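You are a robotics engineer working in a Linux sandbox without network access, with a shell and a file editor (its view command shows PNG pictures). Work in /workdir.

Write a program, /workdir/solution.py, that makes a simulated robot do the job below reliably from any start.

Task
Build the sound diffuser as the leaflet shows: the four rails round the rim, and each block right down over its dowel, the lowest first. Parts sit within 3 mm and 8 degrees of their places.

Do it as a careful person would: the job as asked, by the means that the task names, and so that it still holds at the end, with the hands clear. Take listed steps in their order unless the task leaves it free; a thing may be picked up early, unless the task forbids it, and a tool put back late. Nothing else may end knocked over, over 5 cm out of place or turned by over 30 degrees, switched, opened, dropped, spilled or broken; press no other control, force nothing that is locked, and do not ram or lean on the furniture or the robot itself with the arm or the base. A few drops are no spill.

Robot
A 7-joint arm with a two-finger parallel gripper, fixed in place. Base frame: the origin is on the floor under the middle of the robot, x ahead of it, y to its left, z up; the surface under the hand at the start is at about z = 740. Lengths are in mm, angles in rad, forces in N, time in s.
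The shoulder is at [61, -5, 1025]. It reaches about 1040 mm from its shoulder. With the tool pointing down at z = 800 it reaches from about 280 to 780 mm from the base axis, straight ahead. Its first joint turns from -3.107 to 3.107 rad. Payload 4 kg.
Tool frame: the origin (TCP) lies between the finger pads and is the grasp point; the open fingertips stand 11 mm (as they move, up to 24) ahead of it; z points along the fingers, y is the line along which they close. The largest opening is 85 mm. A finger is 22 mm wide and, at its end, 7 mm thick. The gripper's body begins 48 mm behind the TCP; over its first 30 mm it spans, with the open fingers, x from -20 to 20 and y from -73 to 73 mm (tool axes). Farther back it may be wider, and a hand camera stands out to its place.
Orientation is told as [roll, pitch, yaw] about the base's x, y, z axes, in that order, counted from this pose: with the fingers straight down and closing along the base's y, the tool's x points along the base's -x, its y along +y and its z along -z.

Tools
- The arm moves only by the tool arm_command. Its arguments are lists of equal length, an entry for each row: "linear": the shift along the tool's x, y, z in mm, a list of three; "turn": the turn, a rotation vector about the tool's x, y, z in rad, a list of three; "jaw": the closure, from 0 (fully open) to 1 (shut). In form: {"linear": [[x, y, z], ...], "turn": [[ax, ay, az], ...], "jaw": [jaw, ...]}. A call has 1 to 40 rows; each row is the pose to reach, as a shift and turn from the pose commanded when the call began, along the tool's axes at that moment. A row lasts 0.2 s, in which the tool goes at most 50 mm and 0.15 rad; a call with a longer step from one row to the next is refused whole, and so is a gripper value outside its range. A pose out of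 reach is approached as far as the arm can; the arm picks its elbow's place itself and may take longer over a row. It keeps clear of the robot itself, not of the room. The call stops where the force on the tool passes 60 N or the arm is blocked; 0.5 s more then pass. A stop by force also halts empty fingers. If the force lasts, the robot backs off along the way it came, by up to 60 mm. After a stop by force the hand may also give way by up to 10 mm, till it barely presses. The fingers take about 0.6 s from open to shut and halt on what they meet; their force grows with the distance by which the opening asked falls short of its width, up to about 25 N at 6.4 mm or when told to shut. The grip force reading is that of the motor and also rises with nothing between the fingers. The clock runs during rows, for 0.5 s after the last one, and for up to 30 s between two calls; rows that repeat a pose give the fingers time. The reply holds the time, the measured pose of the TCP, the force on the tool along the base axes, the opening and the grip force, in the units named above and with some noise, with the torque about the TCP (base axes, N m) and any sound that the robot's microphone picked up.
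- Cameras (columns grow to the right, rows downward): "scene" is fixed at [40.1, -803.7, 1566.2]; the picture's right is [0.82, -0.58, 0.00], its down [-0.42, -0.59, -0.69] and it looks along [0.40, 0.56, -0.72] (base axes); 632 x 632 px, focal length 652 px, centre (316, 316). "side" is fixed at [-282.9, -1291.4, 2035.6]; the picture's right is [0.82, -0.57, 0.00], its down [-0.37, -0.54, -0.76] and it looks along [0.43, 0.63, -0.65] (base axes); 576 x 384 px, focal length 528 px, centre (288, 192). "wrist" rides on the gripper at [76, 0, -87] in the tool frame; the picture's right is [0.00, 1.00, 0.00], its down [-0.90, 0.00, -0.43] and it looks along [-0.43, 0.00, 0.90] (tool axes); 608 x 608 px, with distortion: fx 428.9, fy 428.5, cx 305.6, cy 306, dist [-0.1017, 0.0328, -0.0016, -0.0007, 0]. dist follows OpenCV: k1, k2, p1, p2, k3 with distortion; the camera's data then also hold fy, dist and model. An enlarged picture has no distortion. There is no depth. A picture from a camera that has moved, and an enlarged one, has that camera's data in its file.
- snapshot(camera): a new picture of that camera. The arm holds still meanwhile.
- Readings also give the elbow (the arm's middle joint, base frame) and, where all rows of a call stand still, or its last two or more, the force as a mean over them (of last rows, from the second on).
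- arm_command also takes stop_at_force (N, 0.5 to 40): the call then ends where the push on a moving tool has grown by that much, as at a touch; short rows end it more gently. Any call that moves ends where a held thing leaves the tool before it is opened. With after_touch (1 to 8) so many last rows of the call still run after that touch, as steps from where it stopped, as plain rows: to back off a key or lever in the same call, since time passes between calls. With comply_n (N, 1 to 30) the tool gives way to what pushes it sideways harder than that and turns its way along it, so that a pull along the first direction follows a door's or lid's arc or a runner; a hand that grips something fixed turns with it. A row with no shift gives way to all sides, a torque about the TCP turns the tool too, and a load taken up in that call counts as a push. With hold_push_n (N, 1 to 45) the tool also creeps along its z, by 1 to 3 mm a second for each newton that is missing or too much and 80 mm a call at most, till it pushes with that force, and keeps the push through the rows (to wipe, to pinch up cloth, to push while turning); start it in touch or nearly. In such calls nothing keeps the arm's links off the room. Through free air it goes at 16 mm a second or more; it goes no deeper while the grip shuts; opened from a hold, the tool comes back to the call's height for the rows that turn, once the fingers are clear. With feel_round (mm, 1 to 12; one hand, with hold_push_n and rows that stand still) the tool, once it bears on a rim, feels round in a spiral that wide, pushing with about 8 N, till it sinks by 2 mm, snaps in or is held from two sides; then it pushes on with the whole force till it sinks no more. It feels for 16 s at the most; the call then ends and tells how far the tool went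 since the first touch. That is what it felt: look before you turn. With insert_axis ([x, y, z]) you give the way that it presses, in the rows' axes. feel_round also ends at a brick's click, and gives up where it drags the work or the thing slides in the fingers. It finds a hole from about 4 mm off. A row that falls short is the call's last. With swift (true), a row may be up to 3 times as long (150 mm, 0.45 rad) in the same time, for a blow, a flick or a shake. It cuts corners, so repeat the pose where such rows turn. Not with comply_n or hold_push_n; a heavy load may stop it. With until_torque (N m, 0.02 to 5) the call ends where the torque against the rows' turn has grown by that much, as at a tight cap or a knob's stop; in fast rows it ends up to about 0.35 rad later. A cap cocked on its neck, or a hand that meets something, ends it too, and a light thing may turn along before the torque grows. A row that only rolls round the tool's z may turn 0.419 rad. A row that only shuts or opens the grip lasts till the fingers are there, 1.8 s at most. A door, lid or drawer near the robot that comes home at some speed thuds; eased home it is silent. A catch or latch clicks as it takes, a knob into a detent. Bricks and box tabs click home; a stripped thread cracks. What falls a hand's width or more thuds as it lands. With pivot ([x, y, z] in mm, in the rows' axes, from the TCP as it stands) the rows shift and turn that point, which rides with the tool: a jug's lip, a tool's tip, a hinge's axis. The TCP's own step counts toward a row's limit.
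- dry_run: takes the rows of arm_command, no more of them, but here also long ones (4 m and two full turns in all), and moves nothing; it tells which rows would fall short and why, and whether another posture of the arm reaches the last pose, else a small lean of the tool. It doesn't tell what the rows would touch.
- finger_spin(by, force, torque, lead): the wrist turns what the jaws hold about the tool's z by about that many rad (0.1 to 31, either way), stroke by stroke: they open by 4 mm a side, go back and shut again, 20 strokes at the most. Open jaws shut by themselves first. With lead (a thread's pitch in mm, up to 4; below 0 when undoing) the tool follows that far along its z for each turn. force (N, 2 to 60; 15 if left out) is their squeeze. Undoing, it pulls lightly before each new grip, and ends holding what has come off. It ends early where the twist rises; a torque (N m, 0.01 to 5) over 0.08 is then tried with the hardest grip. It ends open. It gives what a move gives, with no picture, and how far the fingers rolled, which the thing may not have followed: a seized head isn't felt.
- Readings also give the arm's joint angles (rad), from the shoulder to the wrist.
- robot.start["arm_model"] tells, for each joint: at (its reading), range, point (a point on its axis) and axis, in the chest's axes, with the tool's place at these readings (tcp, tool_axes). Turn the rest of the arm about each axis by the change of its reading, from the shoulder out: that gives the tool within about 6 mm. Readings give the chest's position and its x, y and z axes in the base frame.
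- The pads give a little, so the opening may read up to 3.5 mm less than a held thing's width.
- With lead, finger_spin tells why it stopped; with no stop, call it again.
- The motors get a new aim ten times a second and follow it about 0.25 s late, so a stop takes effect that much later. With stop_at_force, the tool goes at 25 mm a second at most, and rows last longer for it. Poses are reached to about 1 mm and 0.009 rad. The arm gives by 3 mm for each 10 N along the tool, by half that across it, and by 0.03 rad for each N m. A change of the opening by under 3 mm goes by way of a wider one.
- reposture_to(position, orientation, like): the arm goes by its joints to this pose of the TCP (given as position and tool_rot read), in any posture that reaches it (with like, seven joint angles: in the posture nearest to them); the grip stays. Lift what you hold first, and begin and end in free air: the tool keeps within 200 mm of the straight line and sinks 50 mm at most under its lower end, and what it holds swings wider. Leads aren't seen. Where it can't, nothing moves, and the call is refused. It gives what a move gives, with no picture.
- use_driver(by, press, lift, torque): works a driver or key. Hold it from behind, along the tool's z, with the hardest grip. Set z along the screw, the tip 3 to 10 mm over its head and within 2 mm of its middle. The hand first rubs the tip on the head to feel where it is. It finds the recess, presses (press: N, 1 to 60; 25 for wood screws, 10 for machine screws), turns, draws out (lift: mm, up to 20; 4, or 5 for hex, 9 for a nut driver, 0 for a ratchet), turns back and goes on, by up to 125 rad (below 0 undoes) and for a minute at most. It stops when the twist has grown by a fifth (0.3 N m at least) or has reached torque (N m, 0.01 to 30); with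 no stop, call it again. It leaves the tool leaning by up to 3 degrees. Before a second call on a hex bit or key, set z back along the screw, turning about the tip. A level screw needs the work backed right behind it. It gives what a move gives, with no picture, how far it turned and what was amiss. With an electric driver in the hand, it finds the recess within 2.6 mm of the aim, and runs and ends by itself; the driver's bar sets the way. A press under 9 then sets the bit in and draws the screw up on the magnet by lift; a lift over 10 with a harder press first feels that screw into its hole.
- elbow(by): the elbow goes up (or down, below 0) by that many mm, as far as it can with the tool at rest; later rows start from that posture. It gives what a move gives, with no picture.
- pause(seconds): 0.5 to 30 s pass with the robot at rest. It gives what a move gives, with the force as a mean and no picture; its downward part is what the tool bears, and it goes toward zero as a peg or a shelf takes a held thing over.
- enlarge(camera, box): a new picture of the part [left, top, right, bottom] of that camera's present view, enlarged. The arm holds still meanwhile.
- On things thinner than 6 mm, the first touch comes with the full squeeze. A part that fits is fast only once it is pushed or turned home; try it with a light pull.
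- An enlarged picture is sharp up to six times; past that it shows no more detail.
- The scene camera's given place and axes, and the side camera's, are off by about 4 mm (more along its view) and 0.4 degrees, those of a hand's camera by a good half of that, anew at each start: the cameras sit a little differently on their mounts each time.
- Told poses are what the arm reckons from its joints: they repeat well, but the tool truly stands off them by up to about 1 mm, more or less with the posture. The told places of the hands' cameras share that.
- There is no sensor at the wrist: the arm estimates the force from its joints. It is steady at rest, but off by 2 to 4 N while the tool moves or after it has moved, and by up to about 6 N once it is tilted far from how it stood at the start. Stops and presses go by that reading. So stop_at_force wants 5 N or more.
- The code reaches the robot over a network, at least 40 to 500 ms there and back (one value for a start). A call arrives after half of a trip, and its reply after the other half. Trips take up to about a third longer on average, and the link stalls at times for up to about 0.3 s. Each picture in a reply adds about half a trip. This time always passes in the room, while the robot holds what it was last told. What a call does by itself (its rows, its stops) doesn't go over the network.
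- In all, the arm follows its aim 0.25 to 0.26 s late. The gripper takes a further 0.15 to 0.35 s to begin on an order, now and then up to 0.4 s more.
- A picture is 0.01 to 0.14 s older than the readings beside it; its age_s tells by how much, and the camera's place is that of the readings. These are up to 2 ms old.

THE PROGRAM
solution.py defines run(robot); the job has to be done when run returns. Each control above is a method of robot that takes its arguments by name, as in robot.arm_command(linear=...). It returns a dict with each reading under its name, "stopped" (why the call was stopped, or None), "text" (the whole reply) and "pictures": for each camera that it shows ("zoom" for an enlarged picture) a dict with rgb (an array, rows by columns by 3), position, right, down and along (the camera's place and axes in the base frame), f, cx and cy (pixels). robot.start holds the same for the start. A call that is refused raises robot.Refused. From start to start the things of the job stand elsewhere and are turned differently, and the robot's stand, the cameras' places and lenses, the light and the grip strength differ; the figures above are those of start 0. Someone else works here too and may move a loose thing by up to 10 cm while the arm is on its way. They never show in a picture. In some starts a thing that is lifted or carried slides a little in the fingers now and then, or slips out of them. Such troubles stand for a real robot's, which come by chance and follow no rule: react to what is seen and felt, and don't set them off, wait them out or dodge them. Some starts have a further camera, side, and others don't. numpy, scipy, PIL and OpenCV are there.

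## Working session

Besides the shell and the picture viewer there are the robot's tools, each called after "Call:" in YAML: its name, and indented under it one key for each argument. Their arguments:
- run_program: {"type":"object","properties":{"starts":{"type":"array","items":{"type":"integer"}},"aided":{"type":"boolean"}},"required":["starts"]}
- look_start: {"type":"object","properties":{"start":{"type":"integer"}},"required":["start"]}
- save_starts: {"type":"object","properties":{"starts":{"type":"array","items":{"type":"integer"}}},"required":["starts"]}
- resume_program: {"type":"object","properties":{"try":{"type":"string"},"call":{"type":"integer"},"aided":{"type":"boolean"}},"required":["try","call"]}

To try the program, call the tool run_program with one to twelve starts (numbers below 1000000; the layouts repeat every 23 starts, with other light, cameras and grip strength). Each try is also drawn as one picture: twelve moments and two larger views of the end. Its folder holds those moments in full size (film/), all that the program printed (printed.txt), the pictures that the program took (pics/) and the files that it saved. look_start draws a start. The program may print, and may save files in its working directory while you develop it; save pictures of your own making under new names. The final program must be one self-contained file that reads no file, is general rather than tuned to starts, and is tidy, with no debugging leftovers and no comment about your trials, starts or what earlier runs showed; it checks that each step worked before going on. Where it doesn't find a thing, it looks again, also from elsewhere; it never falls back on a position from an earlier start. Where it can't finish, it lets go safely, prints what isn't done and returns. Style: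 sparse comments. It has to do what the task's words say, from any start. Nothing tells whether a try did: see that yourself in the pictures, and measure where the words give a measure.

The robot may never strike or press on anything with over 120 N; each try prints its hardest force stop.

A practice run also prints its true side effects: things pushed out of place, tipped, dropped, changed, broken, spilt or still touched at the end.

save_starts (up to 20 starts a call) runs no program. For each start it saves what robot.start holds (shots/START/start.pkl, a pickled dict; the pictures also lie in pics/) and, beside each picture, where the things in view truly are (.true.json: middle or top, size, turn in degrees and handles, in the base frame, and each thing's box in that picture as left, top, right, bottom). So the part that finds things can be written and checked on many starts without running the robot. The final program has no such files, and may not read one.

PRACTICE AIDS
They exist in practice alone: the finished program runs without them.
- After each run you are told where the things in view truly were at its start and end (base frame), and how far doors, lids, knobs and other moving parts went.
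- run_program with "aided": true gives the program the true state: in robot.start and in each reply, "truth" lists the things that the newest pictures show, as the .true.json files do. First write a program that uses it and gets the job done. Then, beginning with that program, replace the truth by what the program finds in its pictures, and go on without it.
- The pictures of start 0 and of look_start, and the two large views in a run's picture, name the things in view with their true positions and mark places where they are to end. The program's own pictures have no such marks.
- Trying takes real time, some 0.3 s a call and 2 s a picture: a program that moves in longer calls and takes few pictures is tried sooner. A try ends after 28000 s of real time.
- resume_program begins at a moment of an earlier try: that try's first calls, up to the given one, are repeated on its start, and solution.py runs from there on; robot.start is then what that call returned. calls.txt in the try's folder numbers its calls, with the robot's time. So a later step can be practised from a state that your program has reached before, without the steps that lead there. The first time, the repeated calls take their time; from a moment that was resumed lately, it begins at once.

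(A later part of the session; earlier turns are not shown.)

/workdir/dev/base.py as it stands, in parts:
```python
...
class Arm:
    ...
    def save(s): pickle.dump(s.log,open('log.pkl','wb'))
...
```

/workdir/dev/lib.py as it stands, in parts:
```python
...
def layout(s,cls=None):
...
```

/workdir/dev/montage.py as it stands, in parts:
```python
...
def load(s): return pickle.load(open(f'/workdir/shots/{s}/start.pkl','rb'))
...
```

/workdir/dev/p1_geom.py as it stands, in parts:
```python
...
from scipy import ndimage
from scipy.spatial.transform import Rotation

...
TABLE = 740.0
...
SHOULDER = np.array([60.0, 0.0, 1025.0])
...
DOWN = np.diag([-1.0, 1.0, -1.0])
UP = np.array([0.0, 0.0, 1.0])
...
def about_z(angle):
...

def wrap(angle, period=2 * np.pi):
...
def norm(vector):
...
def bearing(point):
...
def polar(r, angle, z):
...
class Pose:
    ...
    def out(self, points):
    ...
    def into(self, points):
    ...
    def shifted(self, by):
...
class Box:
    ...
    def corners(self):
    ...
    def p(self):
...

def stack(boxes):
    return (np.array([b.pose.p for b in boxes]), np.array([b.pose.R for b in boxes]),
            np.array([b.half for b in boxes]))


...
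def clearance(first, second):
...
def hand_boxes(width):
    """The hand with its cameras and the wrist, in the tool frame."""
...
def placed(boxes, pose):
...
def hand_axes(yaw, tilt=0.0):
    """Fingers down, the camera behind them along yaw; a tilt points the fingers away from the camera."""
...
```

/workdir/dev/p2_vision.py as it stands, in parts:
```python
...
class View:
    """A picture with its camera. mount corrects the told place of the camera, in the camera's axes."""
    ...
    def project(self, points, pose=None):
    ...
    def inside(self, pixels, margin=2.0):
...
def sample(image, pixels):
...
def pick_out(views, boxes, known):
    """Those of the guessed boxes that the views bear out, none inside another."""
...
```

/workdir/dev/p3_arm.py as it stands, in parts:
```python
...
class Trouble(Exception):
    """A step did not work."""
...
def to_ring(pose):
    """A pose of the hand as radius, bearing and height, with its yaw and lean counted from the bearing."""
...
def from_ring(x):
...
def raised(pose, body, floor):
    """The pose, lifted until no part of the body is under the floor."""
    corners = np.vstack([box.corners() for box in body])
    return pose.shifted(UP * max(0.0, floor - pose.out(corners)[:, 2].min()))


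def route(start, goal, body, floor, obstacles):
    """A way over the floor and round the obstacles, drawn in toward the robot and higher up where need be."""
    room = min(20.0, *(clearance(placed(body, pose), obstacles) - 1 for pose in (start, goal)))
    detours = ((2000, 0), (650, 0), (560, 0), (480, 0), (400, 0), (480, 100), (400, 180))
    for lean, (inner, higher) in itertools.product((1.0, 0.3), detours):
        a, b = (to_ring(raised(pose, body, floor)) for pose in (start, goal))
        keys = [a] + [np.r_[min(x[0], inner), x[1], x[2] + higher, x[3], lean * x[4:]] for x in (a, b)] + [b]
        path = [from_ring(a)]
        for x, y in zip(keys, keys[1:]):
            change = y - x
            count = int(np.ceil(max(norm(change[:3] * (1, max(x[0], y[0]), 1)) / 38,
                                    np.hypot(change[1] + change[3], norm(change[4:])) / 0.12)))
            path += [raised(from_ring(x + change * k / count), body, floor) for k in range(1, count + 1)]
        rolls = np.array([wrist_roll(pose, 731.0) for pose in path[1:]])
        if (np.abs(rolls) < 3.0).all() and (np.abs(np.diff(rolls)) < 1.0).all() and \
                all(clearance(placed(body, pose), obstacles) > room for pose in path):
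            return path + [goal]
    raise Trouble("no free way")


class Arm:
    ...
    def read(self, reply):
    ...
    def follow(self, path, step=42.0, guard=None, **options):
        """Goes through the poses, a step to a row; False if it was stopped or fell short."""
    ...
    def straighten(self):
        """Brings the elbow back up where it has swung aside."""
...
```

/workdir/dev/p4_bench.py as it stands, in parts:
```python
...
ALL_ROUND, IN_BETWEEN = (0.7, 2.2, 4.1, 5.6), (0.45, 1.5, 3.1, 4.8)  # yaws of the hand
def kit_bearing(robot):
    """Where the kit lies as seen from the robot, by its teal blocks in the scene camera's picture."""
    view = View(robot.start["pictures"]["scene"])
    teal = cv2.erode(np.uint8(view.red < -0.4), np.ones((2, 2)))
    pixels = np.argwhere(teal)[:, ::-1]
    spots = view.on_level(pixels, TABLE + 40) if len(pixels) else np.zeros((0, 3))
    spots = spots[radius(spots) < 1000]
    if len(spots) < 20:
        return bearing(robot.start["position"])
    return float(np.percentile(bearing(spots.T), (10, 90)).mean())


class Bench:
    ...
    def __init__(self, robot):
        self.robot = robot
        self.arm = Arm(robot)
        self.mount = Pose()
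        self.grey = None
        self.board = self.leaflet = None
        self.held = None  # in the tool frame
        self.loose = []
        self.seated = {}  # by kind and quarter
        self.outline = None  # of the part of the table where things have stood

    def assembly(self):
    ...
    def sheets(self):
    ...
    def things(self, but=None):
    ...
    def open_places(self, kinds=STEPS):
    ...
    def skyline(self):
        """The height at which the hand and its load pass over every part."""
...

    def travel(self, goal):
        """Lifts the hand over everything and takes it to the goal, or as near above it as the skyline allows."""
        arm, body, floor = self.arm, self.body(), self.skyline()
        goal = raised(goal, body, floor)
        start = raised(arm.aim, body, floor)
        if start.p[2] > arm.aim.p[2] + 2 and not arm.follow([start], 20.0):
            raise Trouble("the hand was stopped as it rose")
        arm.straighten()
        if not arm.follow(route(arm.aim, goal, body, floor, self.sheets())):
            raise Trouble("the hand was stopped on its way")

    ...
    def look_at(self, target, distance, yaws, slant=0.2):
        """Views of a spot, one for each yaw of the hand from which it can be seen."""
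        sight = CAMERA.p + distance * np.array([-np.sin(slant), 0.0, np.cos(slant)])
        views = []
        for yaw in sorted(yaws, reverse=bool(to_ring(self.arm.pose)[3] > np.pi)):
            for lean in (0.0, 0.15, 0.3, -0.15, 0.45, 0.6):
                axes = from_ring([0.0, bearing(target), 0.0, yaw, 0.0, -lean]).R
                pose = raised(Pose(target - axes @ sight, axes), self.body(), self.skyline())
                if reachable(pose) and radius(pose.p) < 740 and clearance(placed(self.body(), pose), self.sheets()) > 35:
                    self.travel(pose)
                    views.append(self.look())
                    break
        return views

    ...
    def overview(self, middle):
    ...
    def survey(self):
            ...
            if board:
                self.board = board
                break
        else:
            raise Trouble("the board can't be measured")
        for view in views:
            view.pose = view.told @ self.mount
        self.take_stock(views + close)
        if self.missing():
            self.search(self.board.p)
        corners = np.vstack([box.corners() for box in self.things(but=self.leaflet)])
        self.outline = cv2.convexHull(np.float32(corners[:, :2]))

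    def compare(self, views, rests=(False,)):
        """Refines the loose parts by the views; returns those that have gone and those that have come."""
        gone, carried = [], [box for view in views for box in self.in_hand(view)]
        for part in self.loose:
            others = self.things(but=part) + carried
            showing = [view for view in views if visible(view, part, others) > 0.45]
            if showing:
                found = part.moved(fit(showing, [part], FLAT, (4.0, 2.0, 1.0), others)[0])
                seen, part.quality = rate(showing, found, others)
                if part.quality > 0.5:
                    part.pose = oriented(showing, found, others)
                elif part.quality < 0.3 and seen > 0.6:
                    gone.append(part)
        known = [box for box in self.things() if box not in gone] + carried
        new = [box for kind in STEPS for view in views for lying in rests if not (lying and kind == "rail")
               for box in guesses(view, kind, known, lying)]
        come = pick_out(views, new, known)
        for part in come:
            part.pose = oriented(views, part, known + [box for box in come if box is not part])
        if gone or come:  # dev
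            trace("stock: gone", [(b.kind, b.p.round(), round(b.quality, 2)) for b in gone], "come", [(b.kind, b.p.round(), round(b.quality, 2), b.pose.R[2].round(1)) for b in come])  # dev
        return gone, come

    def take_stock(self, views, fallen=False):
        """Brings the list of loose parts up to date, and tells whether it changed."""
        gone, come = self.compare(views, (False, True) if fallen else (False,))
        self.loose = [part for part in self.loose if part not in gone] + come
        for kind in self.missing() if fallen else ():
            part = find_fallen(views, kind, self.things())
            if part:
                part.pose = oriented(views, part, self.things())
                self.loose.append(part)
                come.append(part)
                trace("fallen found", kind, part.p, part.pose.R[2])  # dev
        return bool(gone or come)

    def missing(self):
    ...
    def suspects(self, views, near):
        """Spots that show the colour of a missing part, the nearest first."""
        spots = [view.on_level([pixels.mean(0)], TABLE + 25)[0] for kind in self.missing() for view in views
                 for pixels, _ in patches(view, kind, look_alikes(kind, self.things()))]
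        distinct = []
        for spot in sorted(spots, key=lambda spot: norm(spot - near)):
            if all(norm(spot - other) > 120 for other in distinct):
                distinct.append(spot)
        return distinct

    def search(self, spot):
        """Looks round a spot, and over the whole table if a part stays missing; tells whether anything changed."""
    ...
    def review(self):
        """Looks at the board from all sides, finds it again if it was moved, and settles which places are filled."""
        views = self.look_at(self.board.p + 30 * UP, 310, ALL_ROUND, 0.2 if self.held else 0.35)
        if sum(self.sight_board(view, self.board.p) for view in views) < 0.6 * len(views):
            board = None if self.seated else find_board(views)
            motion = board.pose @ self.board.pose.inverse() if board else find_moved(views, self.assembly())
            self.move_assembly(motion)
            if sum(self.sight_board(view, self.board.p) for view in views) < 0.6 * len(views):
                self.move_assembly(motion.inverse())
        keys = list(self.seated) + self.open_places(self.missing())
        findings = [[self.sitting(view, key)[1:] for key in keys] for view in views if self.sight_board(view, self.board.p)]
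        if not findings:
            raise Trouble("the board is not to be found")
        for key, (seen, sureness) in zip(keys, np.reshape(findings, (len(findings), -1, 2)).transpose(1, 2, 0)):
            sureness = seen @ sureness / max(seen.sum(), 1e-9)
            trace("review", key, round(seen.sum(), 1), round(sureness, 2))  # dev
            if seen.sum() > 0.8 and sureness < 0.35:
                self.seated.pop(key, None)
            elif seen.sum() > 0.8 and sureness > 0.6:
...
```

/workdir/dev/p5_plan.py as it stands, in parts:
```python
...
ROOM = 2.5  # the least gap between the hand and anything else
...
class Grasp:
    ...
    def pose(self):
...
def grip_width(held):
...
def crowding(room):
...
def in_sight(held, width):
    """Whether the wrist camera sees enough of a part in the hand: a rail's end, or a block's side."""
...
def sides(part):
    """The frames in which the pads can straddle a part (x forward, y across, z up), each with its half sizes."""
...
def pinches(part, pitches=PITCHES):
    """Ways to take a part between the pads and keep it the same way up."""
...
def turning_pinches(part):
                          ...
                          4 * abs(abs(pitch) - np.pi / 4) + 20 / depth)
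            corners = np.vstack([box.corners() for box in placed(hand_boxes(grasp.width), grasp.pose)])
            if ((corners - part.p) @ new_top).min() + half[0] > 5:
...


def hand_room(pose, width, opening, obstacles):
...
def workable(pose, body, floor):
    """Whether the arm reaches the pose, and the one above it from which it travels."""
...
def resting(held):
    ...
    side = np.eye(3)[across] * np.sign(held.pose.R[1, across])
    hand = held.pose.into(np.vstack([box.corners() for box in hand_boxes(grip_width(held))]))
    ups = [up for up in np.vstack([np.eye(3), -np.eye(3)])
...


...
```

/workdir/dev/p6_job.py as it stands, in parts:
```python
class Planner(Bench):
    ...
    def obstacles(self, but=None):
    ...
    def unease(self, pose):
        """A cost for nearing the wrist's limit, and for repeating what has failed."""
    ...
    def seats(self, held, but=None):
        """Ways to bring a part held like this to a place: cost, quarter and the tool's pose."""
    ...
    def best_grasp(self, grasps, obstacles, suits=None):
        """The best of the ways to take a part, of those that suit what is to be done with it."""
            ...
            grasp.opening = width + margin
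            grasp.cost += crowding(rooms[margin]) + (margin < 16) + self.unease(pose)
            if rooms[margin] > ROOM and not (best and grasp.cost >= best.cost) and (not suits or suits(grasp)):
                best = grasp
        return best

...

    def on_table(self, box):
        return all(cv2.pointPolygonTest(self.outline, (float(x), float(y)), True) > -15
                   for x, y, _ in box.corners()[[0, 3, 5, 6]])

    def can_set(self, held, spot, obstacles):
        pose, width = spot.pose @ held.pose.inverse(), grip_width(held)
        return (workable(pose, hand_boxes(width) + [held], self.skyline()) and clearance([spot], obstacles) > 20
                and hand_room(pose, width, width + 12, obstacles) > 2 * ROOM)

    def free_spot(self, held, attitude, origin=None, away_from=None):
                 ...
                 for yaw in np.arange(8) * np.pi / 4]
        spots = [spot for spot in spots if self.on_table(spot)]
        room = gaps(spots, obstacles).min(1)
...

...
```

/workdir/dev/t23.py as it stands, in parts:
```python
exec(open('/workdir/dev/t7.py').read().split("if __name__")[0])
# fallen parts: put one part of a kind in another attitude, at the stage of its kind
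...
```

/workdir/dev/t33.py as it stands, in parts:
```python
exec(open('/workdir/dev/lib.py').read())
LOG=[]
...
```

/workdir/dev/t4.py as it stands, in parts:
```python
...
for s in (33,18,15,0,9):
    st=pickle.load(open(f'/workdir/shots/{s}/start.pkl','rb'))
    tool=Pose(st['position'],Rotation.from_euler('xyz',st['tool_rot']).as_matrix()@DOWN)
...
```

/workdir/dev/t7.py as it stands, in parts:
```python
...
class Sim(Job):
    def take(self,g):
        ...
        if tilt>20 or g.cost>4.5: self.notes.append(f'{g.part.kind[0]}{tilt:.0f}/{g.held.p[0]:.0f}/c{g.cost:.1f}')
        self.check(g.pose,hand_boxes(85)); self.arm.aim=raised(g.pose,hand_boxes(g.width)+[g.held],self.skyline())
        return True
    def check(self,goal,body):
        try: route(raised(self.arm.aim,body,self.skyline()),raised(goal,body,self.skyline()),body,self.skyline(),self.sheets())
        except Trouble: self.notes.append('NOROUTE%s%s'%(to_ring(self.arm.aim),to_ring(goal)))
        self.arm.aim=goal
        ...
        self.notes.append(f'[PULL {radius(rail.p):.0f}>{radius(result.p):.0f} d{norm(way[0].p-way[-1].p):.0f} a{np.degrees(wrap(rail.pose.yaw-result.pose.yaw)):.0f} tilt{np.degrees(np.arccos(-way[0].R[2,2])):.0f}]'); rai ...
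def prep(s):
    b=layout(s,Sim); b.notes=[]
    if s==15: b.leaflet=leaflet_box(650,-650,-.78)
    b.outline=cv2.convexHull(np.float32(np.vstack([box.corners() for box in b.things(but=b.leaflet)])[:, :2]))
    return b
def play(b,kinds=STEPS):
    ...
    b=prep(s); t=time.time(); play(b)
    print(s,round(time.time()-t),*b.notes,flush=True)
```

View /workdir/view/m1.png

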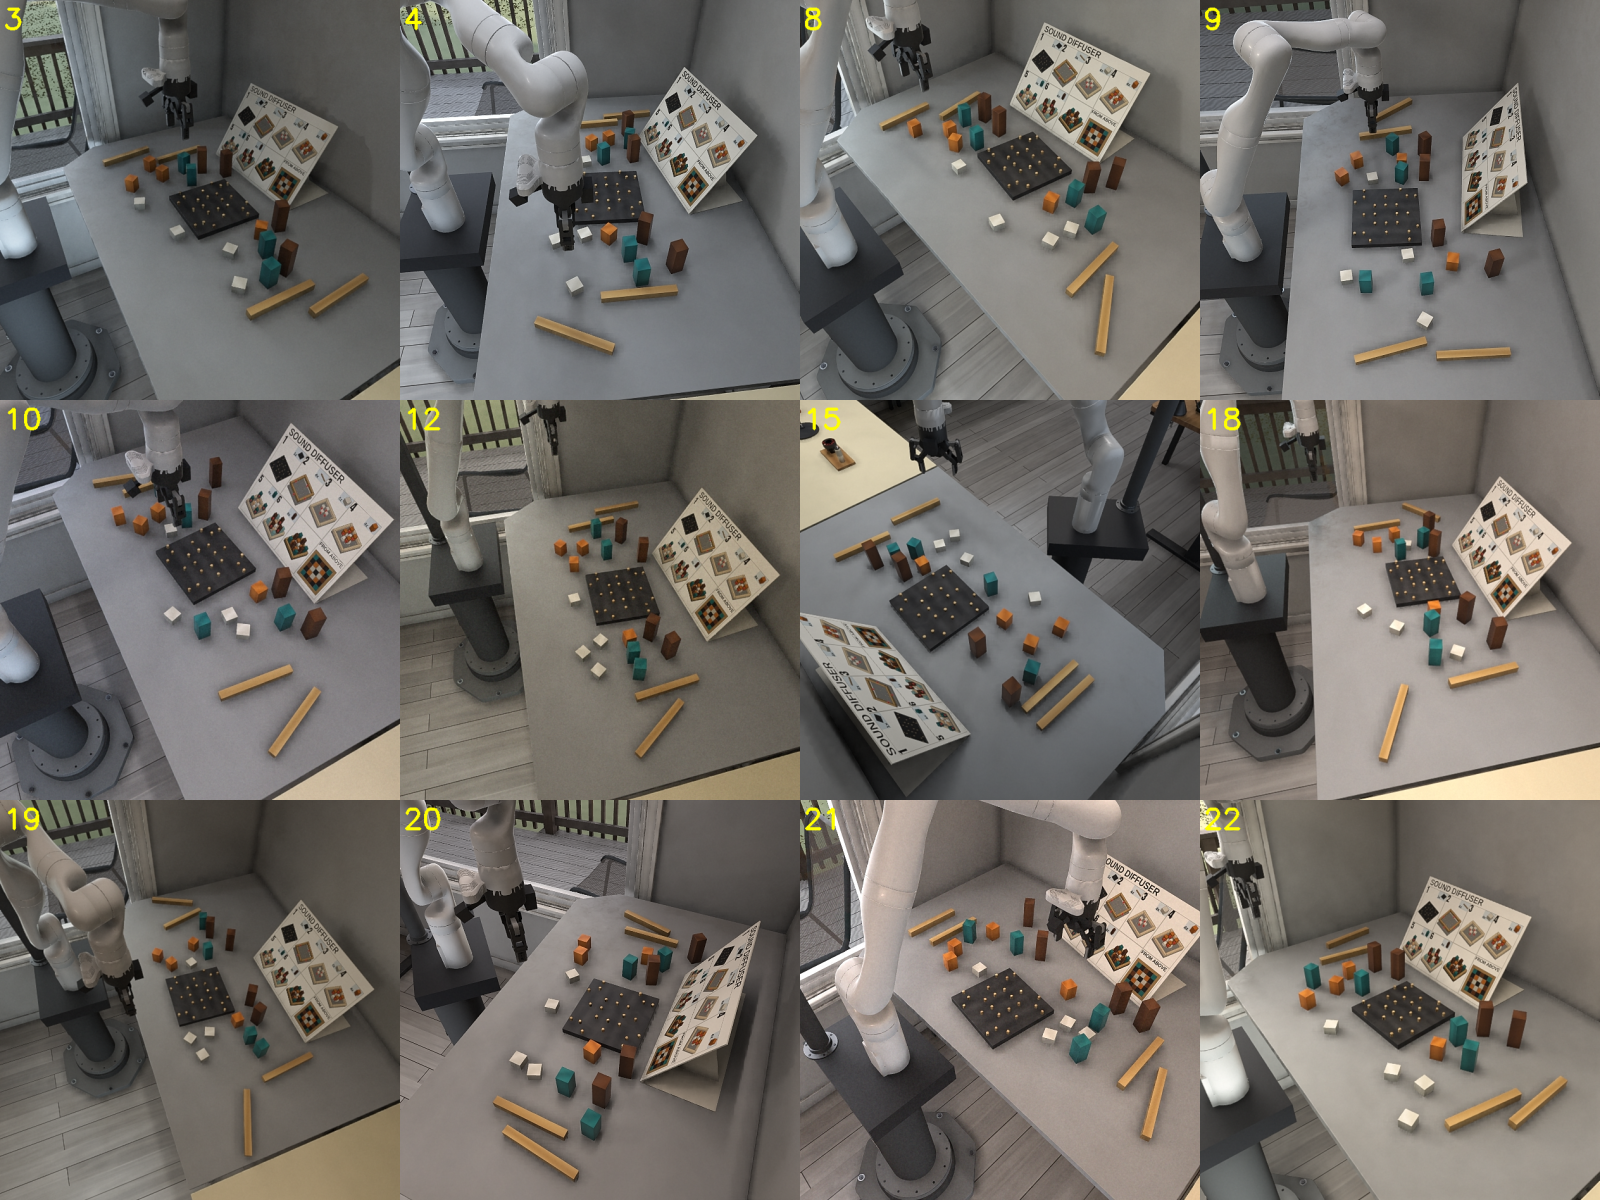

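```bash
cd /workdir; cat > dev/t34.py <<'E'
exec(open('/workdir/dev/lib.py').read())
ims=[]
for s in range(23):
    st=pickle.load(open(f'/workdir/shots/{s}/start.pkl','rb')); v=View(st['pictures']['scene']); b=layout(s)
    yaw=wrap(b.board.pose.yaw-b.leaflet.pose.yaw,np.pi/2)+b.leaflet.pose.yaw
    if s==15: yaw=wrap(b.board.pose.yaw+.78,np.pi/2)-.78
    F=Pose(np.r_[b.board.p[:2],TABLE],about_z(yaw))
    xs=np.arange(560,-400,-3.); ys=np.arange(850,250,-3.)
    P=F.out(np.dstack([*np.meshgrid(xs,ys,indexing='ij'),np.zeros((len(xs),len(ys)))]))
    im=np.clip(sample(v.rgb,v.project(P))*1.3,0,255).astype(np.uint8).copy()
    for y in (500,600,700,800): cv2.line(im,(int((850-y)/3),0),(int((850-y)/3),12),(255,255,0),1); cv2.line(im,(int((850-y)/3),150),(int((850-y)/3),165),(255,255,0),1)
    for x in (400,200,0,-200): cv2.line(im,(190,int((560-x)/3)),(200,int((560-x)/3)),(0,255,255),1)
    cv2.putText(im,str(s),(150,25),0,.7,(255,255,0),2); ims.append(im)
    C=F.into(np.vstack([x.corners() for x in b.loose])); print(s,round(np.degrees(yaw)),C[:,1].max().round(),F.into(SHOULDER)[:2].round(),F.into(b.leaflet.p)[:2].round(),end=' | ')
ims.append(ims[0]*0)
Image.fromarray(np.vstack([np.hstack(ims[i:i+8]) for i in range(0,24,8)])).save('/workdir/view/m1.png')
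E
python3 dev/t34.py
```

```text
0 6 484.0 [-399.  189.] [326. -52.] | 1 0 502.0 [-551.  180.] [285. -12.] | 2 5 478.0 [-568.  179.] [240. -18.] | 3 -1 458.0 [-576.  105.] [271.  95.] | 4 -2 487.0 [-487.  -63.] [272. 126.] | 5 -3 475.0 [-519.  105.] [257. -14.] | 6 2 465.0 [-548.  150.] [ 248. -100.] | 7 6 557.0 [-413.  238.] [349.  49.] | 8 -9 449.0 [-593.  -17.] [250. 107.] | 9 -2 564.0 [-427.  -99.] [337. 137.] | 10 6 495.0 [-574.  -21.] [271. -85.] | 11 -12 544.0 [-486.   87.] [272. -25.] | 12 -3 492.0 [-522.  264.] [268. -14.] | 13 -5 529.0 [-462.  183.] [302. -51.] | 14 -4 557.0 [-510.  134.] [303.  65.] | 15 -44 468.0 [-607.   60.] [388. 266.] | 16 -15 462.0 [-591.  -79.] [257.  17.] | 17 0 463.0 [-552.  180.] [261.  94.] | 18 0 527.0 [-568.   54.] [261.  -9.] | 19 -4 595.0 [-458.  211.] [364. -84.] | 20 -45 490.0 [-569.   22.] [224.  48.] | 21 -8 494.0 [-340.   24.] [428. -36.] | 22 4 507.0 [-501.   50.] [276.  67.] | 
```

View /workdir/view/m1.png

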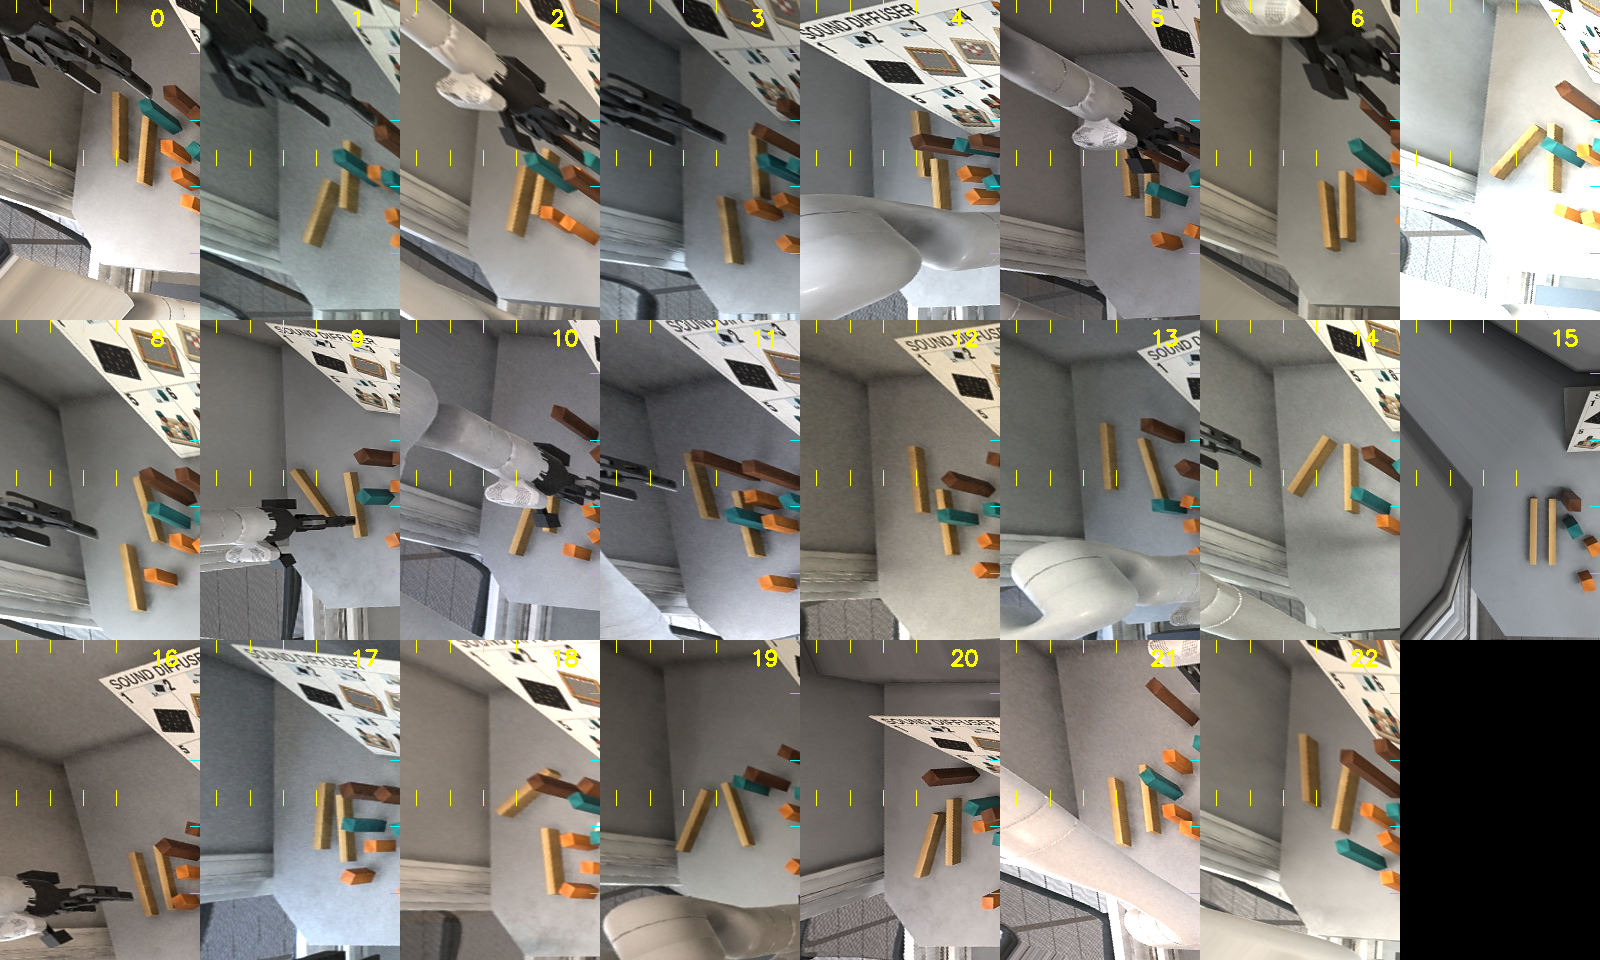

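```bash
cd /workdir; python3 - <<'E'
def sub(f,a,b):
    s=open(f).read(); assert s.count(a)==1,(f,a,s.count(a)); open(f,'w').write(s.replace(a,b))
g='dev/p1_geom.py'
sub(g,'from scipy.spatial.transform import Rotation','from scipy.spatial import ConvexHull\nfrom scipy.spatial.transform import Rotation')
sub(g,'''def stack(boxes):''','''def corners_of(boxes):
    return np.vstack([box.corners() for box in boxes])


class Area:
    """The convex outline round some points, seen from above, with a margin."""

    def __init__(self, points, margin=15.0):
        self.sides = ConvexHull(points[:, :2]).equations - (0.0, 0.0, margin)

    def beyond(self, points):
        """How far the points reach out past each side."""
        return (np.atleast_2d(points)[:, :2] @ self.sides[:, :2].T + self.sides[:, 2]).max(0)

    def overhang(self, points):
        return max(0.0, self.beyond(points).max())

    def drawn_in(self, pose, points):
        """The pose, shifted until the points that ride with it are inside."""
        for _ in range(8):
            beyond = self.beyond(pose.out(points))
            pose = pose.shifted(np.r_[-max(0.0, beyond.max()) * self.sides[beyond.argmax(), :2], 0.0])
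        return pose


def stack(boxes):''')
a='dev/p3_arm.py'
sub(a,'''    corners = np.vstack([box.corners() for box in body])
    return pose.shifted(UP * max(0.0, floor - pose.out(corners)[:, 2].min()))
''','''    return pose.shifted(UP * max(0.0, floor - pose.out(corners_of(body))[:, 2].min()))
''')
sub(a,'''def route(start, goal, body, floor, obstacles):
    """A way over the floor and round the obstacles, drawn in toward the robot and higher up where need be."""
''','''def route(start, goal, body, aloft, obstacles):
    """A way round the obstacles, nearer to the robot and higher up where need be; aloft keeps a pose in free air."""
    start, goal = aloft(start), aloft(goal)
''')
sub(a,'''        a, b = (to_ring(raised(pose, body, floor)) for pose in (start, goal))
''','''        a, b = to_ring(start), to_ring(goal)
''')
sub(a,'''        path = [from_ring(a)]''','''        path = [start]''')
sub(a,'''[raised(from_ring(x + change * k / count), body, floor) for k''','''[aloft(from_ring(x + change * k / count)) for k''')
b='dev/p4_bench.py'
sub(b,'''        self.outline = None  # of the part of the table where things have stood
''','''        self.ground = None  # the part of the table where things stood
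        self.airspace = None  # where no wall can be
''')
sub(b,'''    def travel(self, goal):
        """Lifts the hand over everything and takes it to the goal, or as near above it as the skyline allows."""
        arm, body, floor = self.arm, self.body(), self.skyline()
        goal = raised(goal, body, floor)
        start = raised(arm.aim, body, floor)
        if start.p[2] > arm.aim.p[2] + 2 and not arm.follow([start], 20.0):
            raise Trouble("the hand was stopped as it rose")
        arm.straighten()
        if not arm.follow(route(arm.aim, goal, body, floor, self.sheets())):
''','''    def aloft(self, pose):
        """The nearest pose that is over the skyline and inside the airspace."""
        body = self.body()
        pose = raised(pose, body, self.skyline())
        return self.airspace.drawn_in(pose, corners_of(body)) if self.airspace else pose

    def travel(self, goal):
        """Lifts the hand over everything and takes it as near to the goal as free air goes."""
        arm, body = self.arm, self.body()
        start = raised(arm.aim, body, self.skyline())
        if start.p[2] > arm.aim.p[2] + 2 and not arm.follow([start], 20.0):
            raise Trouble("the hand was stopped as it rose")
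        if self.airspace and self.airspace.overhang(start.out(corners_of(body))) > 5:
            arm.follow([self.aloft(arm.aim)], 20.0)
        arm.straighten()
        if not arm.follow(route(arm.aim, goal, body, self.aloft, self.sheets())):
''')
sub(b,'pose = raised(Pose(target - axes @ sight, axes), self.body(), self.skyline())','pose = self.aloft(Pose(target - axes @ sight, axes))')
sub(b,'''        if self.missing():
            self.search(self.board.p)
        corners = np.vstack([box.corners() for box in self.things(but=self.leaflet)])
        self.outline = cv2.convexHull(np.float32(corners[:, :2]))
''','''        if self.missing():
            self.search(self.board.p)
        self.ground = Area(corners_of(self.things(but=self.leaflet)))
        stand = [polar(250, angle, TABLE) for angle in np.arange(12) * np.pi / 6]
        self.airspace = Area(np.vstack([corners_of(self.things()), stand]))
''')
sub(b,'''        come = pick_out(views, new, known)
''','''        come = [part for part in pick_out(views, new, known) if self.credible(part)]
''')
sub(b,'''    def compare(self, views, rests=(False,)):''','''    def far_off(self, spot):
        return self.ground.overhang(spot) if self.ground else 0.0

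    def credible(self, part):
        """The farther off a part is seen, the more clearly it has to be seen."""
        return part.quality > 0.55 + self.far_off(part.p) / 500

    def compare(self, views, rests=(False,)):''')
sub(b,'''            if part:
                part.pose = oriented''','''            if part and self.credible(part):
                part.pose = oriented''')
sub(b,'''            if all(norm(spot - other) > 120 for other in distinct):''','''            if self.far_off(spot) < 150 and all(norm(spot - other) > 120 for other in distinct):''')
sub(b,'''            if seen.sum() > 0.8 and sureness < 0.35:''','''            if seen.sum() > 0.8 and sureness < 0.35 and not covered:''')
sub(b,'''        keys = list(self.seated) + self.open_places(self.missing())
''','''        covered = bool(self.missing())  # a lost part may lie on top of seated ones
        keys = list(self.seated) + self.open_places(self.missing())
''')
p='dev/p5_plan.py'
sub(p,'corners = np.vstack([box.corners() for box in placed(hand_boxes(grasp.width), grasp.pose)])','corners = grasp.pose.out(corners_of(hand_boxes(grasp.width)))')
sub(p,'held.pose.into(np.vstack([box.corners() for box in hand_boxes(grip_width(held))]))','held.pose.into(corners_of(hand_boxes(grip_width(held))))')
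j='dev/p6_job.py'
sub(j,'''            grasp.cost += crowding(rooms[margin]) + (margin < 16) + self.unease(pose)
''','''            grasp.cost += crowding(rooms[margin]) + (margin < 16) + self.unease(pose)
            grasp.cost += self.airspace.overhang(pose.out(corners_of(hand))) / 20
''')
sub(j,'''    def on_table(self, box):
        return all(cv2.pointPolygonTest(self.outline, (float(x), float(y)), True) > -15
                   for x, y, _ in box.corners()[[0, 3, 5, 6]])

''','')
sub(j,'''        return (workable(pose, hand_boxes(width) + [held], self.skyline()) and clearance([spot], obstacles) > 20
                and hand_room(pose, width, width + 12, obstacles) > 2 * ROOM)''','''        hand = hand_boxes(width)
        return (workable(pose, hand + [held], self.skyline()) and clearance([spot], obstacles) > 20
                and self.airspace.overhang(pose.out(corners_of(hand))) < 10
                and hand_room(pose, width, width + 12, obstacles) > 2 * ROOM)''')
sub(j,'if self.on_table(spot)]','if not self.ground.overhang(spot.corners())]')
t='dev/t7.py'
sub(t,'''        try: route(raised(self.arm.aim,body,self.skyline()),raised(goal,body,self.skyline()),body,self.skyline(),self.sheets())
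''','''        self.body=lambda: body
        try: self.path+=[(p,body) for p in route(self.arm.aim,goal,body,self.aloft,self.sheets())]; self.goals.append((goal,body))
''')
sub(t,'''    b.outline=cv2.convexHull(np.float32(np.vstack([box.corners() for box in b.things(but=b.leaflet)])[:, :2]))
''','''    b.ground=Area(corners_of(b.things(but=b.leaflet))); b.path=[]; b.goals=[]
    b.airspace=Area(np.vstack([corners_of(b.things()),[polar(250, angle, TABLE) for angle in np.arange(12) * np.pi / 6]]))
    b.on_table=lambda x: not b.ground.overhang(x.corners())
    n=about_z(-np.pi/4 if s in (15,20) else 0)[:,1]; edge=n@b.board.p+EDGE[s]
    b.wall=lambda L: min([edge-(p.out(corners_of(body))@n).max() for p,body in L] or [999])
''')
sub(t,'def prep(s):','EDGE=[625,600,610,600,628,605,615,610,600,590,605,630,625,615,595,635,600,625,620,615,595,625,615]\ndef prep(s):')
sub(t,"print(s,round(time.time()-t),*b.notes,flush=True)","print(s,round(time.time()-t),'edge: path %.0f goals %.0f'%(b.wall(b.path),b.wall(b.goals)),*b.notes,flush=True)")
sub(t,"self.check(g.pose,hand_boxes(85));","self.check(g.pose,hand_boxes(g.opening));")
E
(python3 dev/t7.py 0 1 2 3 4 5 6 7 8 9 10 11 > /tmp/o1 2>&1 &  python3 dev/t7.py 12 13 14 15 16 17 18 19 20 21 22 > /tmp/o2 2>&1; wait); cat /tmp/o1 /tmp/o2 | cut -c1-260
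```

```text
0 11 edge: path 107 goals 67 r36/-26/c10.5 [move rail 779>660 room 68 s0 t36] b29/-17/c2.5 [move brown 800>520 room 123 s0 t29]
1 11 edge: path 104 goals 82 r36/-5/c5.0 [move rail 884>485 room 69 s0 t36] o0/0/c5.0 b29/-17/c2.5 [move brown 845>520 room 104 s0 t29]
2 14 edge: path 147 goals 108
3 9 edge: path 134 goals 94 r36/60/c14.8 [move rail 882>450 room 23 s0 t36]
4 10 edge: path 145 goals 103 r29/-26/c6.7
5 8 edge: path 127 goals 88 r29/-4/c4.4 b22/-13/c1.9
6 10 edge: path 144 goals 105 r36/-5/c5.0 [PULL 772>742 d54 a-23 tilt16] o22/-6/c2.4
7 9 edge: path 75 goals 64 r29/-26/c5.8 r36/-5/c6.3 [move rail 891>520 room 60 s0 t36] b22/-13/c1.9
8 11 edge: path 122 goals 83 b29/-17/c2.7 [move brown 799>520 room 222 s0 t29]
9 8 edge: path 44 goals 14 r0/-55/c4.7 r14/-26/c4.8
10 10 edge: path 125 goals 87 b36/-21/c3.5 [move brown 842>520 room 143 s0 t36]
11 7 edge: path 121 goals 82 r29/-4/c4.7 r7/-79/c6.9
12 25 edge: path 110 goals 92 t22/-9/c2.3 [move teal 760>520 room 70 s0 t22] [PULL 850>832 d46 a18 tilt24] r29/-4/c4.4 [PULL 899>843 d112 a-46 tilt42] r29/18/c5.3 [move rail 843>625 room 28 s0 t29] o43/-7/c5.7 [move orange 677>590 room 100 s0 t43] b29/-17/c2.5
13 15 edge: path 92 goals 53 r14/-23/c6.3 [PULL 864>846 d45 a18 tilt27] r36/-5/c10.6 [move rail 846>625 room 55 s0 t36] b29/-17/c2.5 [move brown 780>520 room 104 s0 t29]
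14 9 edge: path 36 goals 5 r29/-4/c8.4 [move rail 820>625 room 74 s0 t29] b22/-13/c1.9
15 12 edge: path 155 goals 116 o0/0/c5.1
16 11 edge: path 121 goals 82 [PULL 780>757 d44 a18 tilt16] r22/-27/c4.9 b22/-13/c1.9
17 10 edge: path 155 goals 116 r29/44/c6.4 [PULL 842>825 d46 a18 tilt23] r14/-75/c7.0 b22/-13/c1.9
18 11 edge: path 84 goals 40 r29/-4/c4.4 [PULL 781>752 d53 a-23 tilt17] [move brown 660>520 room 128 s0 t0] [move teal 535>485 room 79 s0 t0] b22/-13/c1.9
19 17 edge: path 7 goals -20 r36/60/c7.9 t22/-9/c1.9 [move teal 773>520 room 228 s0 t22] [PULL 877>860 d47 a18 tilt29] r36/-5/c5.0 [move rail 860>520 room 67 s0 t36]
20 7 edge: path 121 goals 83 b22/-13/c3.4
21 9 edge: path 136 goals 97 r14/-52/c9.1
22 7 edge: path 93 goals 55 r14/-23/c5.8
```

```bash
cd /workdir; cat > /tmp/w1.py <<'E'
exec(open('/workdir/dev/t7.py').read().split("if __name__")[0])
for s in (9,14,19,18):
    b=prep(s); n=np.array([0,1,0.]); part=max((p for p in b.loose if p.kind=='rail'),key=lambda p:p.p[1])
    b.loose=[p for p in b.loose if p.kind!='rail' or p is part]
    print(s,part.p,np.degrees(part.pose.yaw).round(),'rail corner to edge',b.wall([(Pose(),[part])]).round())
    R=[]
    for g in pinches(part):
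        g=b.best_grasp([g],b.obstacles(but=part),lambda grasp: in_sight(grasp.held, grasp.width) and b.seats(grasp.held, part))
        if g: R.append((g.cost,b.airspace.overhang(g.pose.out(corners_of(hand_boxes(g.opening)))),b.wall([(g.pose,hand_boxes(g.opening))]),g.held.p[0],np.degrees(np.arccos(min(1,-g.pose.R[2,2]))),to_ring(g.pose)[3]))
    R=np.array(R); print(R[np.argsort(R[:,0])[:3]].round(1)); print(R[np.argsort(-R[:,2])[:2]].round(1))
E
python3 /tmp/w1.py
```

```text
9 [535. 582. 751.] -146.0 rail corner to edge 29.0
[[  4.8  37.   14.3 -25.8  14.3   2.9]
 [  5.1  35.5  38.2  55.    0.    2.8]
 [  5.1  37.   14.3 -26.4  14.3   2.9]]
[[ 9.  33.3 94.7 65.9 28.6  2.8]
 [ 8.4 33.6 84.5 71.  21.8  2.8]]
14 [688. 319. 751.] 143.0 rail corner to edge 41.0
[[  3.3  39.4   5.5 -25.    0.    5.1]
 [  3.6  39.4   5.5 -25.    0.    5.1]
 [  3.9  39.4   5.5 -25.    0.    5.1]]
[[  7.2  39.4  34.4 -79.7  14.3   2.1]
 [  6.9  39.4  34.4 -79.1  14.3   2.1]]
19 [569. 303. 751.] 153.0 rail corner to edge 17.0
[[  3.3  39.4 -20.4 -25.    0.    5.2]
 [  3.3  39.4  16.8 -25.    0.    2.2]
 [  3.6  39.4 -20.4 -25.    0.    5.2]]
[[  9.5  76.5  53.6 -75.9  14.3   2.2]
 [  9.8  76.5  53.6 -75.3  14.3   2.2]]
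18 [736. 392. 751.] -50.0 rail corner to edge 93.0Traceback (most recent call last):
  File "/tmp/w1.py", line 10, in <module>
    R=np.array(R); print(R[np.argsort(R[:,0])[:3]].round(1)); print(R[np.argsort(-R[:,2])[:2]].round(1))
                                      ~^^^^^
IndexError: too many indices for array: array is 1-dimensional, but 2 were indexed
```

```bash
cd /workdir; python3 - <<'E'
def sub(f,a,b):
    s=open(f).read(); assert s.count(a)==1,(f,a,s.count(a)); open(f,'w').write(s.replace(a,b))
g='dev/p1_geom.py'
sub(g,'from scipy.spatial import ConvexHull\n','')
s=open(g).read(); i=s.index('class Area:'); j=s.index('def stack(boxes)')
open(g,'w').write(s[:i]+'''class Area:
    """The convex outline round some points, seen from above, with a margin."""

    DIRECTIONS = np.array([about_z(angle)[:, 0] for angle in np.radians(np.arange(0, 360, 2))])

    def __init__(self, points, margin=12.0):
        self.limits = (points @ self.DIRECTIONS.T).max(0) + margin

    def beyond(self, points):
        """How far the points reach out of the area in each direction."""
        return np.maximum((np.atleast_2d(points) @ self.DIRECTIONS.T).max(0) - self.limits, 0.0)

    def overhang(self, points):
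        return self.beyond(points).max()

    def drawn_in(self, pose, points):
        """The pose, shifted until the points that ride with it are inside."""
        for _ in range(4):
            beyond = self.beyond(pose.out(points))
            pose = pose.shifted(-beyond.max() * self.DIRECTIONS[beyond.argmax()])
        return pose


'''+s[j:])
sub('dev/p6_job.py','self.airspace.overhang(pose.out(corners_of(hand))) / 20','self.airspace.beyond(pose.out(corners_of(hand))).mean() / 2')
E
sed -i 's/(9,14,19,18)/(9,14,19)/' /tmp/w1.py; python3 /tmp/w1.py; (python3 dev/t7.py 0 1 2 3 4 5 6 7 8 9 10 11 > /tmp/o1 2>&1 &  python3 dev/t7.py 12 13 14 15 16 17 18 19 20 21 22 > /tmp/o2 2>&1; wait); cat /tmp/o1 /tmp/o2 | cut -c1-200
```

```text
9 [535. 582. 751.] -146.0 rail corner to edge 29.0
[[  3.8  37.5  38.2  55.    0.    2.8]
 [  3.8  39.4  14.3 -25.8  14.3   2.9]
 [  4.1  37.5  38.2  55.    0.    2.8]]
[[ 7.7 34.8 94.7 65.9 28.6  2.8]
 [ 7.1 35.3 84.5 71.  21.8  2.8]]
14 [688. 319. 751.] 143.0 rail corner to edge 41.0
[[  3.7  41.2  28.7 -25.6   6.9   2.1]
 [  3.8  41.4   5.5 -25.    0.    5.1]
 [  4.   41.2  28.7 -25.9   6.9   2.1]]
[[  6.6  41.9  34.4 -79.7  14.3   2.1]
 [  6.3  41.9  34.4 -79.1  14.3   2.1]]
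19 [569. 303. 751.] 153.0 rail corner to edge 17.0
[[  3.2  41.4  16.8 -25.    0.    2.2]
 [  3.6  41.4  16.8 -25.    0.    2.2]
 [  3.6  41.4 -20.4 -25.    0.    5.2]]
[[  9.   79.4  53.6 -75.9  14.3   2.2]
 [  9.3  79.4  53.6 -75.3  14.3   2.2]]
0 10 edge: path 114 goals 72 r36/-26/c11.5 [move rail 779>625 room 53 s0 t36] b29/-17/c2.5 [move brown 800>520 room 160 s0 t29]
1 10 edge: path 104 goals 82 r36/-5/c5.0 [move rail 884>485 room 69 s0 t36] o0/0/c5.0 b29/-17/c2.5 [move brown 845>520 room 104 s0 t29]
2 12 edge: path 143 goals 101
3 8 edge: path 142 goals 101 r36/60/c13.3 [move rail 882>450 room 23 s0 t36]
4 8 edge: path 148 goals 103 r29/-26/c6.4
5 6 edge: path 132 goals 90 r29/-4/c4.4 b22/-13/c1.9
6 9 edge: path 154 goals 112 r36/-5/c5.0 [PULL 772>742 d54 a-23 tilt16] o22/-6/c2.4
7 8 edge: path 63 goals 63 r36/-5/c5.3 r29/-26/c5.8 [move rail 828>555 room 84 s0 t29] b22/-13/c1.9
8 9 edge: path 125 goals 84 b29/-17/c2.5 [move brown 799>520 room 222 s0 t29]
9 7 edge: path 60 goals 38
10 11 edge: path 135 goals 95 b36/-21/c3.3 [move brown 842>520 room 143 s0 t36]
11 7 edge: path 124 goals 82 r29/-4/c4.4 r7/-79/c6.9
12 24 edge: path 110 goals 93 t22/-9/c2.3 [move teal 760>520 room 70 s0 t22] [PULL 850>832 d46 a18 tilt24] r29/-4/c4.4 [PULL 899>843 d112 a-46 tilt42] r29/18/c5.3 [move rail 843>625 room 28 s0 t29] o4
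13 14 edge: path 94 goals 53 r14/-23/c4.7 [PULL 864>846 d45 a18 tilt27] r36/-5/c9.0 [move rail 846>625 room 55 s0 t36] b29/-17/c2.5 [move brown 780>520 room 104 s0 t29]
14 8 edge: path 60 goals 29 r29/-4/c7.8 [move rail 820>625 room 107 s0 t29] b22/-13/c1.9
15 11 edge: path 157 goals 116 o0/0/c5.1
16 9 edge: path 124 goals 82 [PULL 780>757 d44 a18 tilt16] b22/-13/c1.9
17 10 edge: path 154 goals 112 r29/44/c6.4 [PULL 842>825 d46 a18 tilt23] r14/-75/c6.3 b22/-13/c1.9
18 10 edge: path 87 goals 40 r29/-4/c4.4 [PULL 781>752 d53 a-23 tilt17] [move brown 660>520 room 128 s0 t0] [move teal 535>485 room 79 s0 t0] b22/-13/c1.9
19 15 edge: path 52 goals 17 r36/60/c7.9 t22/-9/c1.9 [move teal 773>520 room 132 s0 t22] [PULL 877>860 d47 a18 tilt29] r36/-5/c5.0 [move rail 860>590 room 36 s0 t36]
20 8 edge: path 123 goals 83 b22/-13/c2.6
21 8 edge: path 151 goals 95 r14/-52/c7.1
22 8 edge: path 95 goals 55 r14/-23/c5.3
```

```bash
cd /workdir; python3 - <<'E'
def sub(f,a,b):
    s=open(f).read(); assert s.count(a)==1,(f,a,s.count(a)); open(f,'w').write(s.replace(a,b))
b='dev/p4_bench.py'
sub(b,'''        if self.missing():
            self.search(self.board.p)
        self.ground = Area(corners_of(self.things(but=self.leaflet)))
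''','''        self.mark_out()
        if self.missing():
            self.search(self.board.p)
            self.mark_out()

    def mark_out(self):
        self.ground = Area(corners_of(self.things(but=self.leaflet)))
''')
sub(b,'self.far_off(spot) < 150','self.far_off(spot) < 200')
E
cat > dev/t35.py <<'E'
exec(open('/workdir/dev/t7.py').read().split("if __name__")[0])
class R: pass
for s in range(40):
    st=pickle.load(open(f'/workdir/shots/{s}/start.pkl','rb')); r=R(); r.start=st
    b=prep(s%23); things=b.things(); leaf=b.leaflet; air=b.airspace; board=b.board; loose=b.loose
    b.airspace=None; b.leaflet=None; b.loose=[]; b.board=None
    p0=Pose(st['position'],Rotation.from_euler('xyz',st['tool_rot']).as_matrix()@DOWN)
    place=polar(400,bearing(p0.p),1100); roll=np.clip(st['joint angles'][6],-2.5,2.5)
    b.arm.aim=b.arm.pose=Pose(place,hand_axes(bearing(place)+np.pi+roll)); body=hand_boxes(85)
    first=b.wall([(p0,body)]),b.wall([(b.arm.pose,body)])
    def travel(goal):
        b.path+=[(p,body) for p in route(b.arm.aim,goal,body,b.aloft,b.sheets())]; b.arm.aim=b.arm.pose=goal
    b.travel=travel; b.look=lambda: 1
    n=len(b.overview(kit_bearing(r))); w=b.wall(b.path); lf=min(clearance(placed(body,p),[leaf]) for p,_ in b.path)
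    b.airspace,b.leaflet,b.loose,b.board=air,leaf,loose,board; b.path=[]
    n2=len(b.overview(bearing(board.p))); N=[len(b.look_at(np.r_[p.p[:2],TABLE+15],340,ALL_ROUND,0.4)) for p in loose if p.kind=='rail']
    print(s,'start %.0f home %.0f'%first,'views',n,'edge %.0f leaflet %.0f'%(w,lf),'| later',n2,N,'edge %.0f'%b.wall(b.path))
E
python3 dev/t35.py
```

```text
0 start 523 home 523 views 9 edge 133 leaflet 170 | later 9 [4, 4, 4, 4] edge 109
1 start 513 home 483 views 9 edge 95 leaflet 256 | later 9 [2, 4, 4, 4] edge 95
2 start 688 home 644 views 9 edge 129 leaflet 232 | later 9 [4, 4, 4, 4] edge 138
3 start 488 home 477 views 9 edge 163 leaflet 258 | later 9 [2, 4, 4, 4] edge 132
4 start 884 home 844 views 9 edge 268 leaflet 204 | later 9 [4, 4, 4, 4] edge 149
5 start 530 home 507 views 9 edge 135 leaflet 197 | later 9 [4, 4, 4, 4] edge 129
6 start 662 home 614 views 9 edge 151 leaflet 242 | later 9 [4, 3, 4, 4] edge 142
7 start 102 home 134 views 9 edge 84 leaflet 207 | later 9 [2, 4, 4, 4] edge 50
8 start 342 home 334 views 9 edge 137 leaflet 264 | later 9 [4, 4, 4, 4] edge 124
9 start 315 home 368 views 9 edge 219 leaflet 159 | later 9 [4, 4, 4, 4] edge 67
10 start 516 home 531 views 9 edge 252 leaflet 261 | later 9 [4, 4, 4, 4] edge 121
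11 start 403 home 388 views 9 edge 100 leaflet 161 | later 9 [4, 4, 4, 4] edge 120
12 start 99 home 100 views 9 edge 59 leaflet 180 | later 9 [2, 2, 4, 4] edge 102
13 start 653 home 635 views 9 edge 106 leaflet 136 | later 9 [2, 4, 4, 4] edge 94
14 start 267 home 267 views 9 edge 75 leaflet 227 | later 9 [4, 4, 4, 4] edge 38
15 start 802 home 747 views 9 edge 179 leaflet 351 | later 9 [4, 4, 4, 4] edge 157
16 start 225 home 265 views 9 edge 148 leaflet 254 | later 9 [4, 4, 4, 4] edge 124
17 start 677 home 661 views 9 edge 144 leaflet 235 | later 9 [3, 2, 4, 4] edge 150
18 start 179 home 180 views 9 edge 180 leaflet 241 | later 9 [4, 4, 4, 4] edge 88
19 start 684 home 657 views 9 edge 73 leaflet 221 | later 9 [2, 2, 4, 4] edge 17
20 start 671 home 658 views 9 edge 192 leaflet 214 | later 9 [4, 4, 4, 4] edge 103
21 start 680 home 643 views 9 edge 199 leaflet 194 | later 9 [4, 4, 4, 4] edge 137
22 start 173 home 193 views 9 edge 157 leaflet 198 | later 9 [4, 4, 4, 4] edge 99
23 start 332 home 330 views 9 edge 117 leaflet 170 | later 9 [4, 4, 4, 4] edge 109
24 start 529 home 509 views 9 edge 91 leaflet 256 | later 9 [2, 4, 4, 4] edge 95
25 start 371 home 369 views 9 edge 109 leaflet 232 | later 9 [4, 4, 4, 4] edge 138
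26 start 706 home 694 views 9 edge 162 leaflet 258 | later 9 [2, 4, 4, 4] edge 132
27 start 418 home 418 views 9 edge 255 leaflet 204 | later 9 [4, 4, 4, 4] edge 149
28 start 703 home 664 views 9 edge 126 leaflet 197 | later 9 [4, 4, 4, 4] edge 129
29 start 579 home 548 views 9 edge 157 leaflet 242 | later 9 [4, 3, 4, 4] edge 142
30 start 340 home 330 views 9 edge 74 leaflet 207 | later 9 [2, 4, 4, 4] edge 50
31 start 805 home 755 views 9 edge 164 leaflet 264 | later 9 [4, 4, 4, 4] edge 124
32 start 463 home 453 views 9 edge 217 leaflet 160 | later 9 [4, 4, 4, 4] edge 67
33 start 269 home 287 views 9 edge 215 leaflet 261 | later 9 [4, 4, 4, 4] edge 121
34 start 181 home 214 views 9 edge 97 leaflet 161 | later 9 [4, 4, 4, 4] edge 120
35 start 316 home 309 views 9 edge 74 leaflet 172 | later 9 [2, 2, 4, 4] edge 106
36 start 357 home 341 views 9 edge 111 leaflet 138 | later 9 [2, 4, 4, 4] edge 94
37 start 591 home 546 views 9 edge 112 leaflet 227 | later 9 [4, 4, 4, 4] edge 38
38 start 763 home 718 views 9 edge 178 leaflet 351 | later 9 [4, 4, 4, 4] edge 157
39 start 589 home 588 views 9 edge 164 leaflet 254 | later 9 [4, 4, 4, 4] edge 124
```

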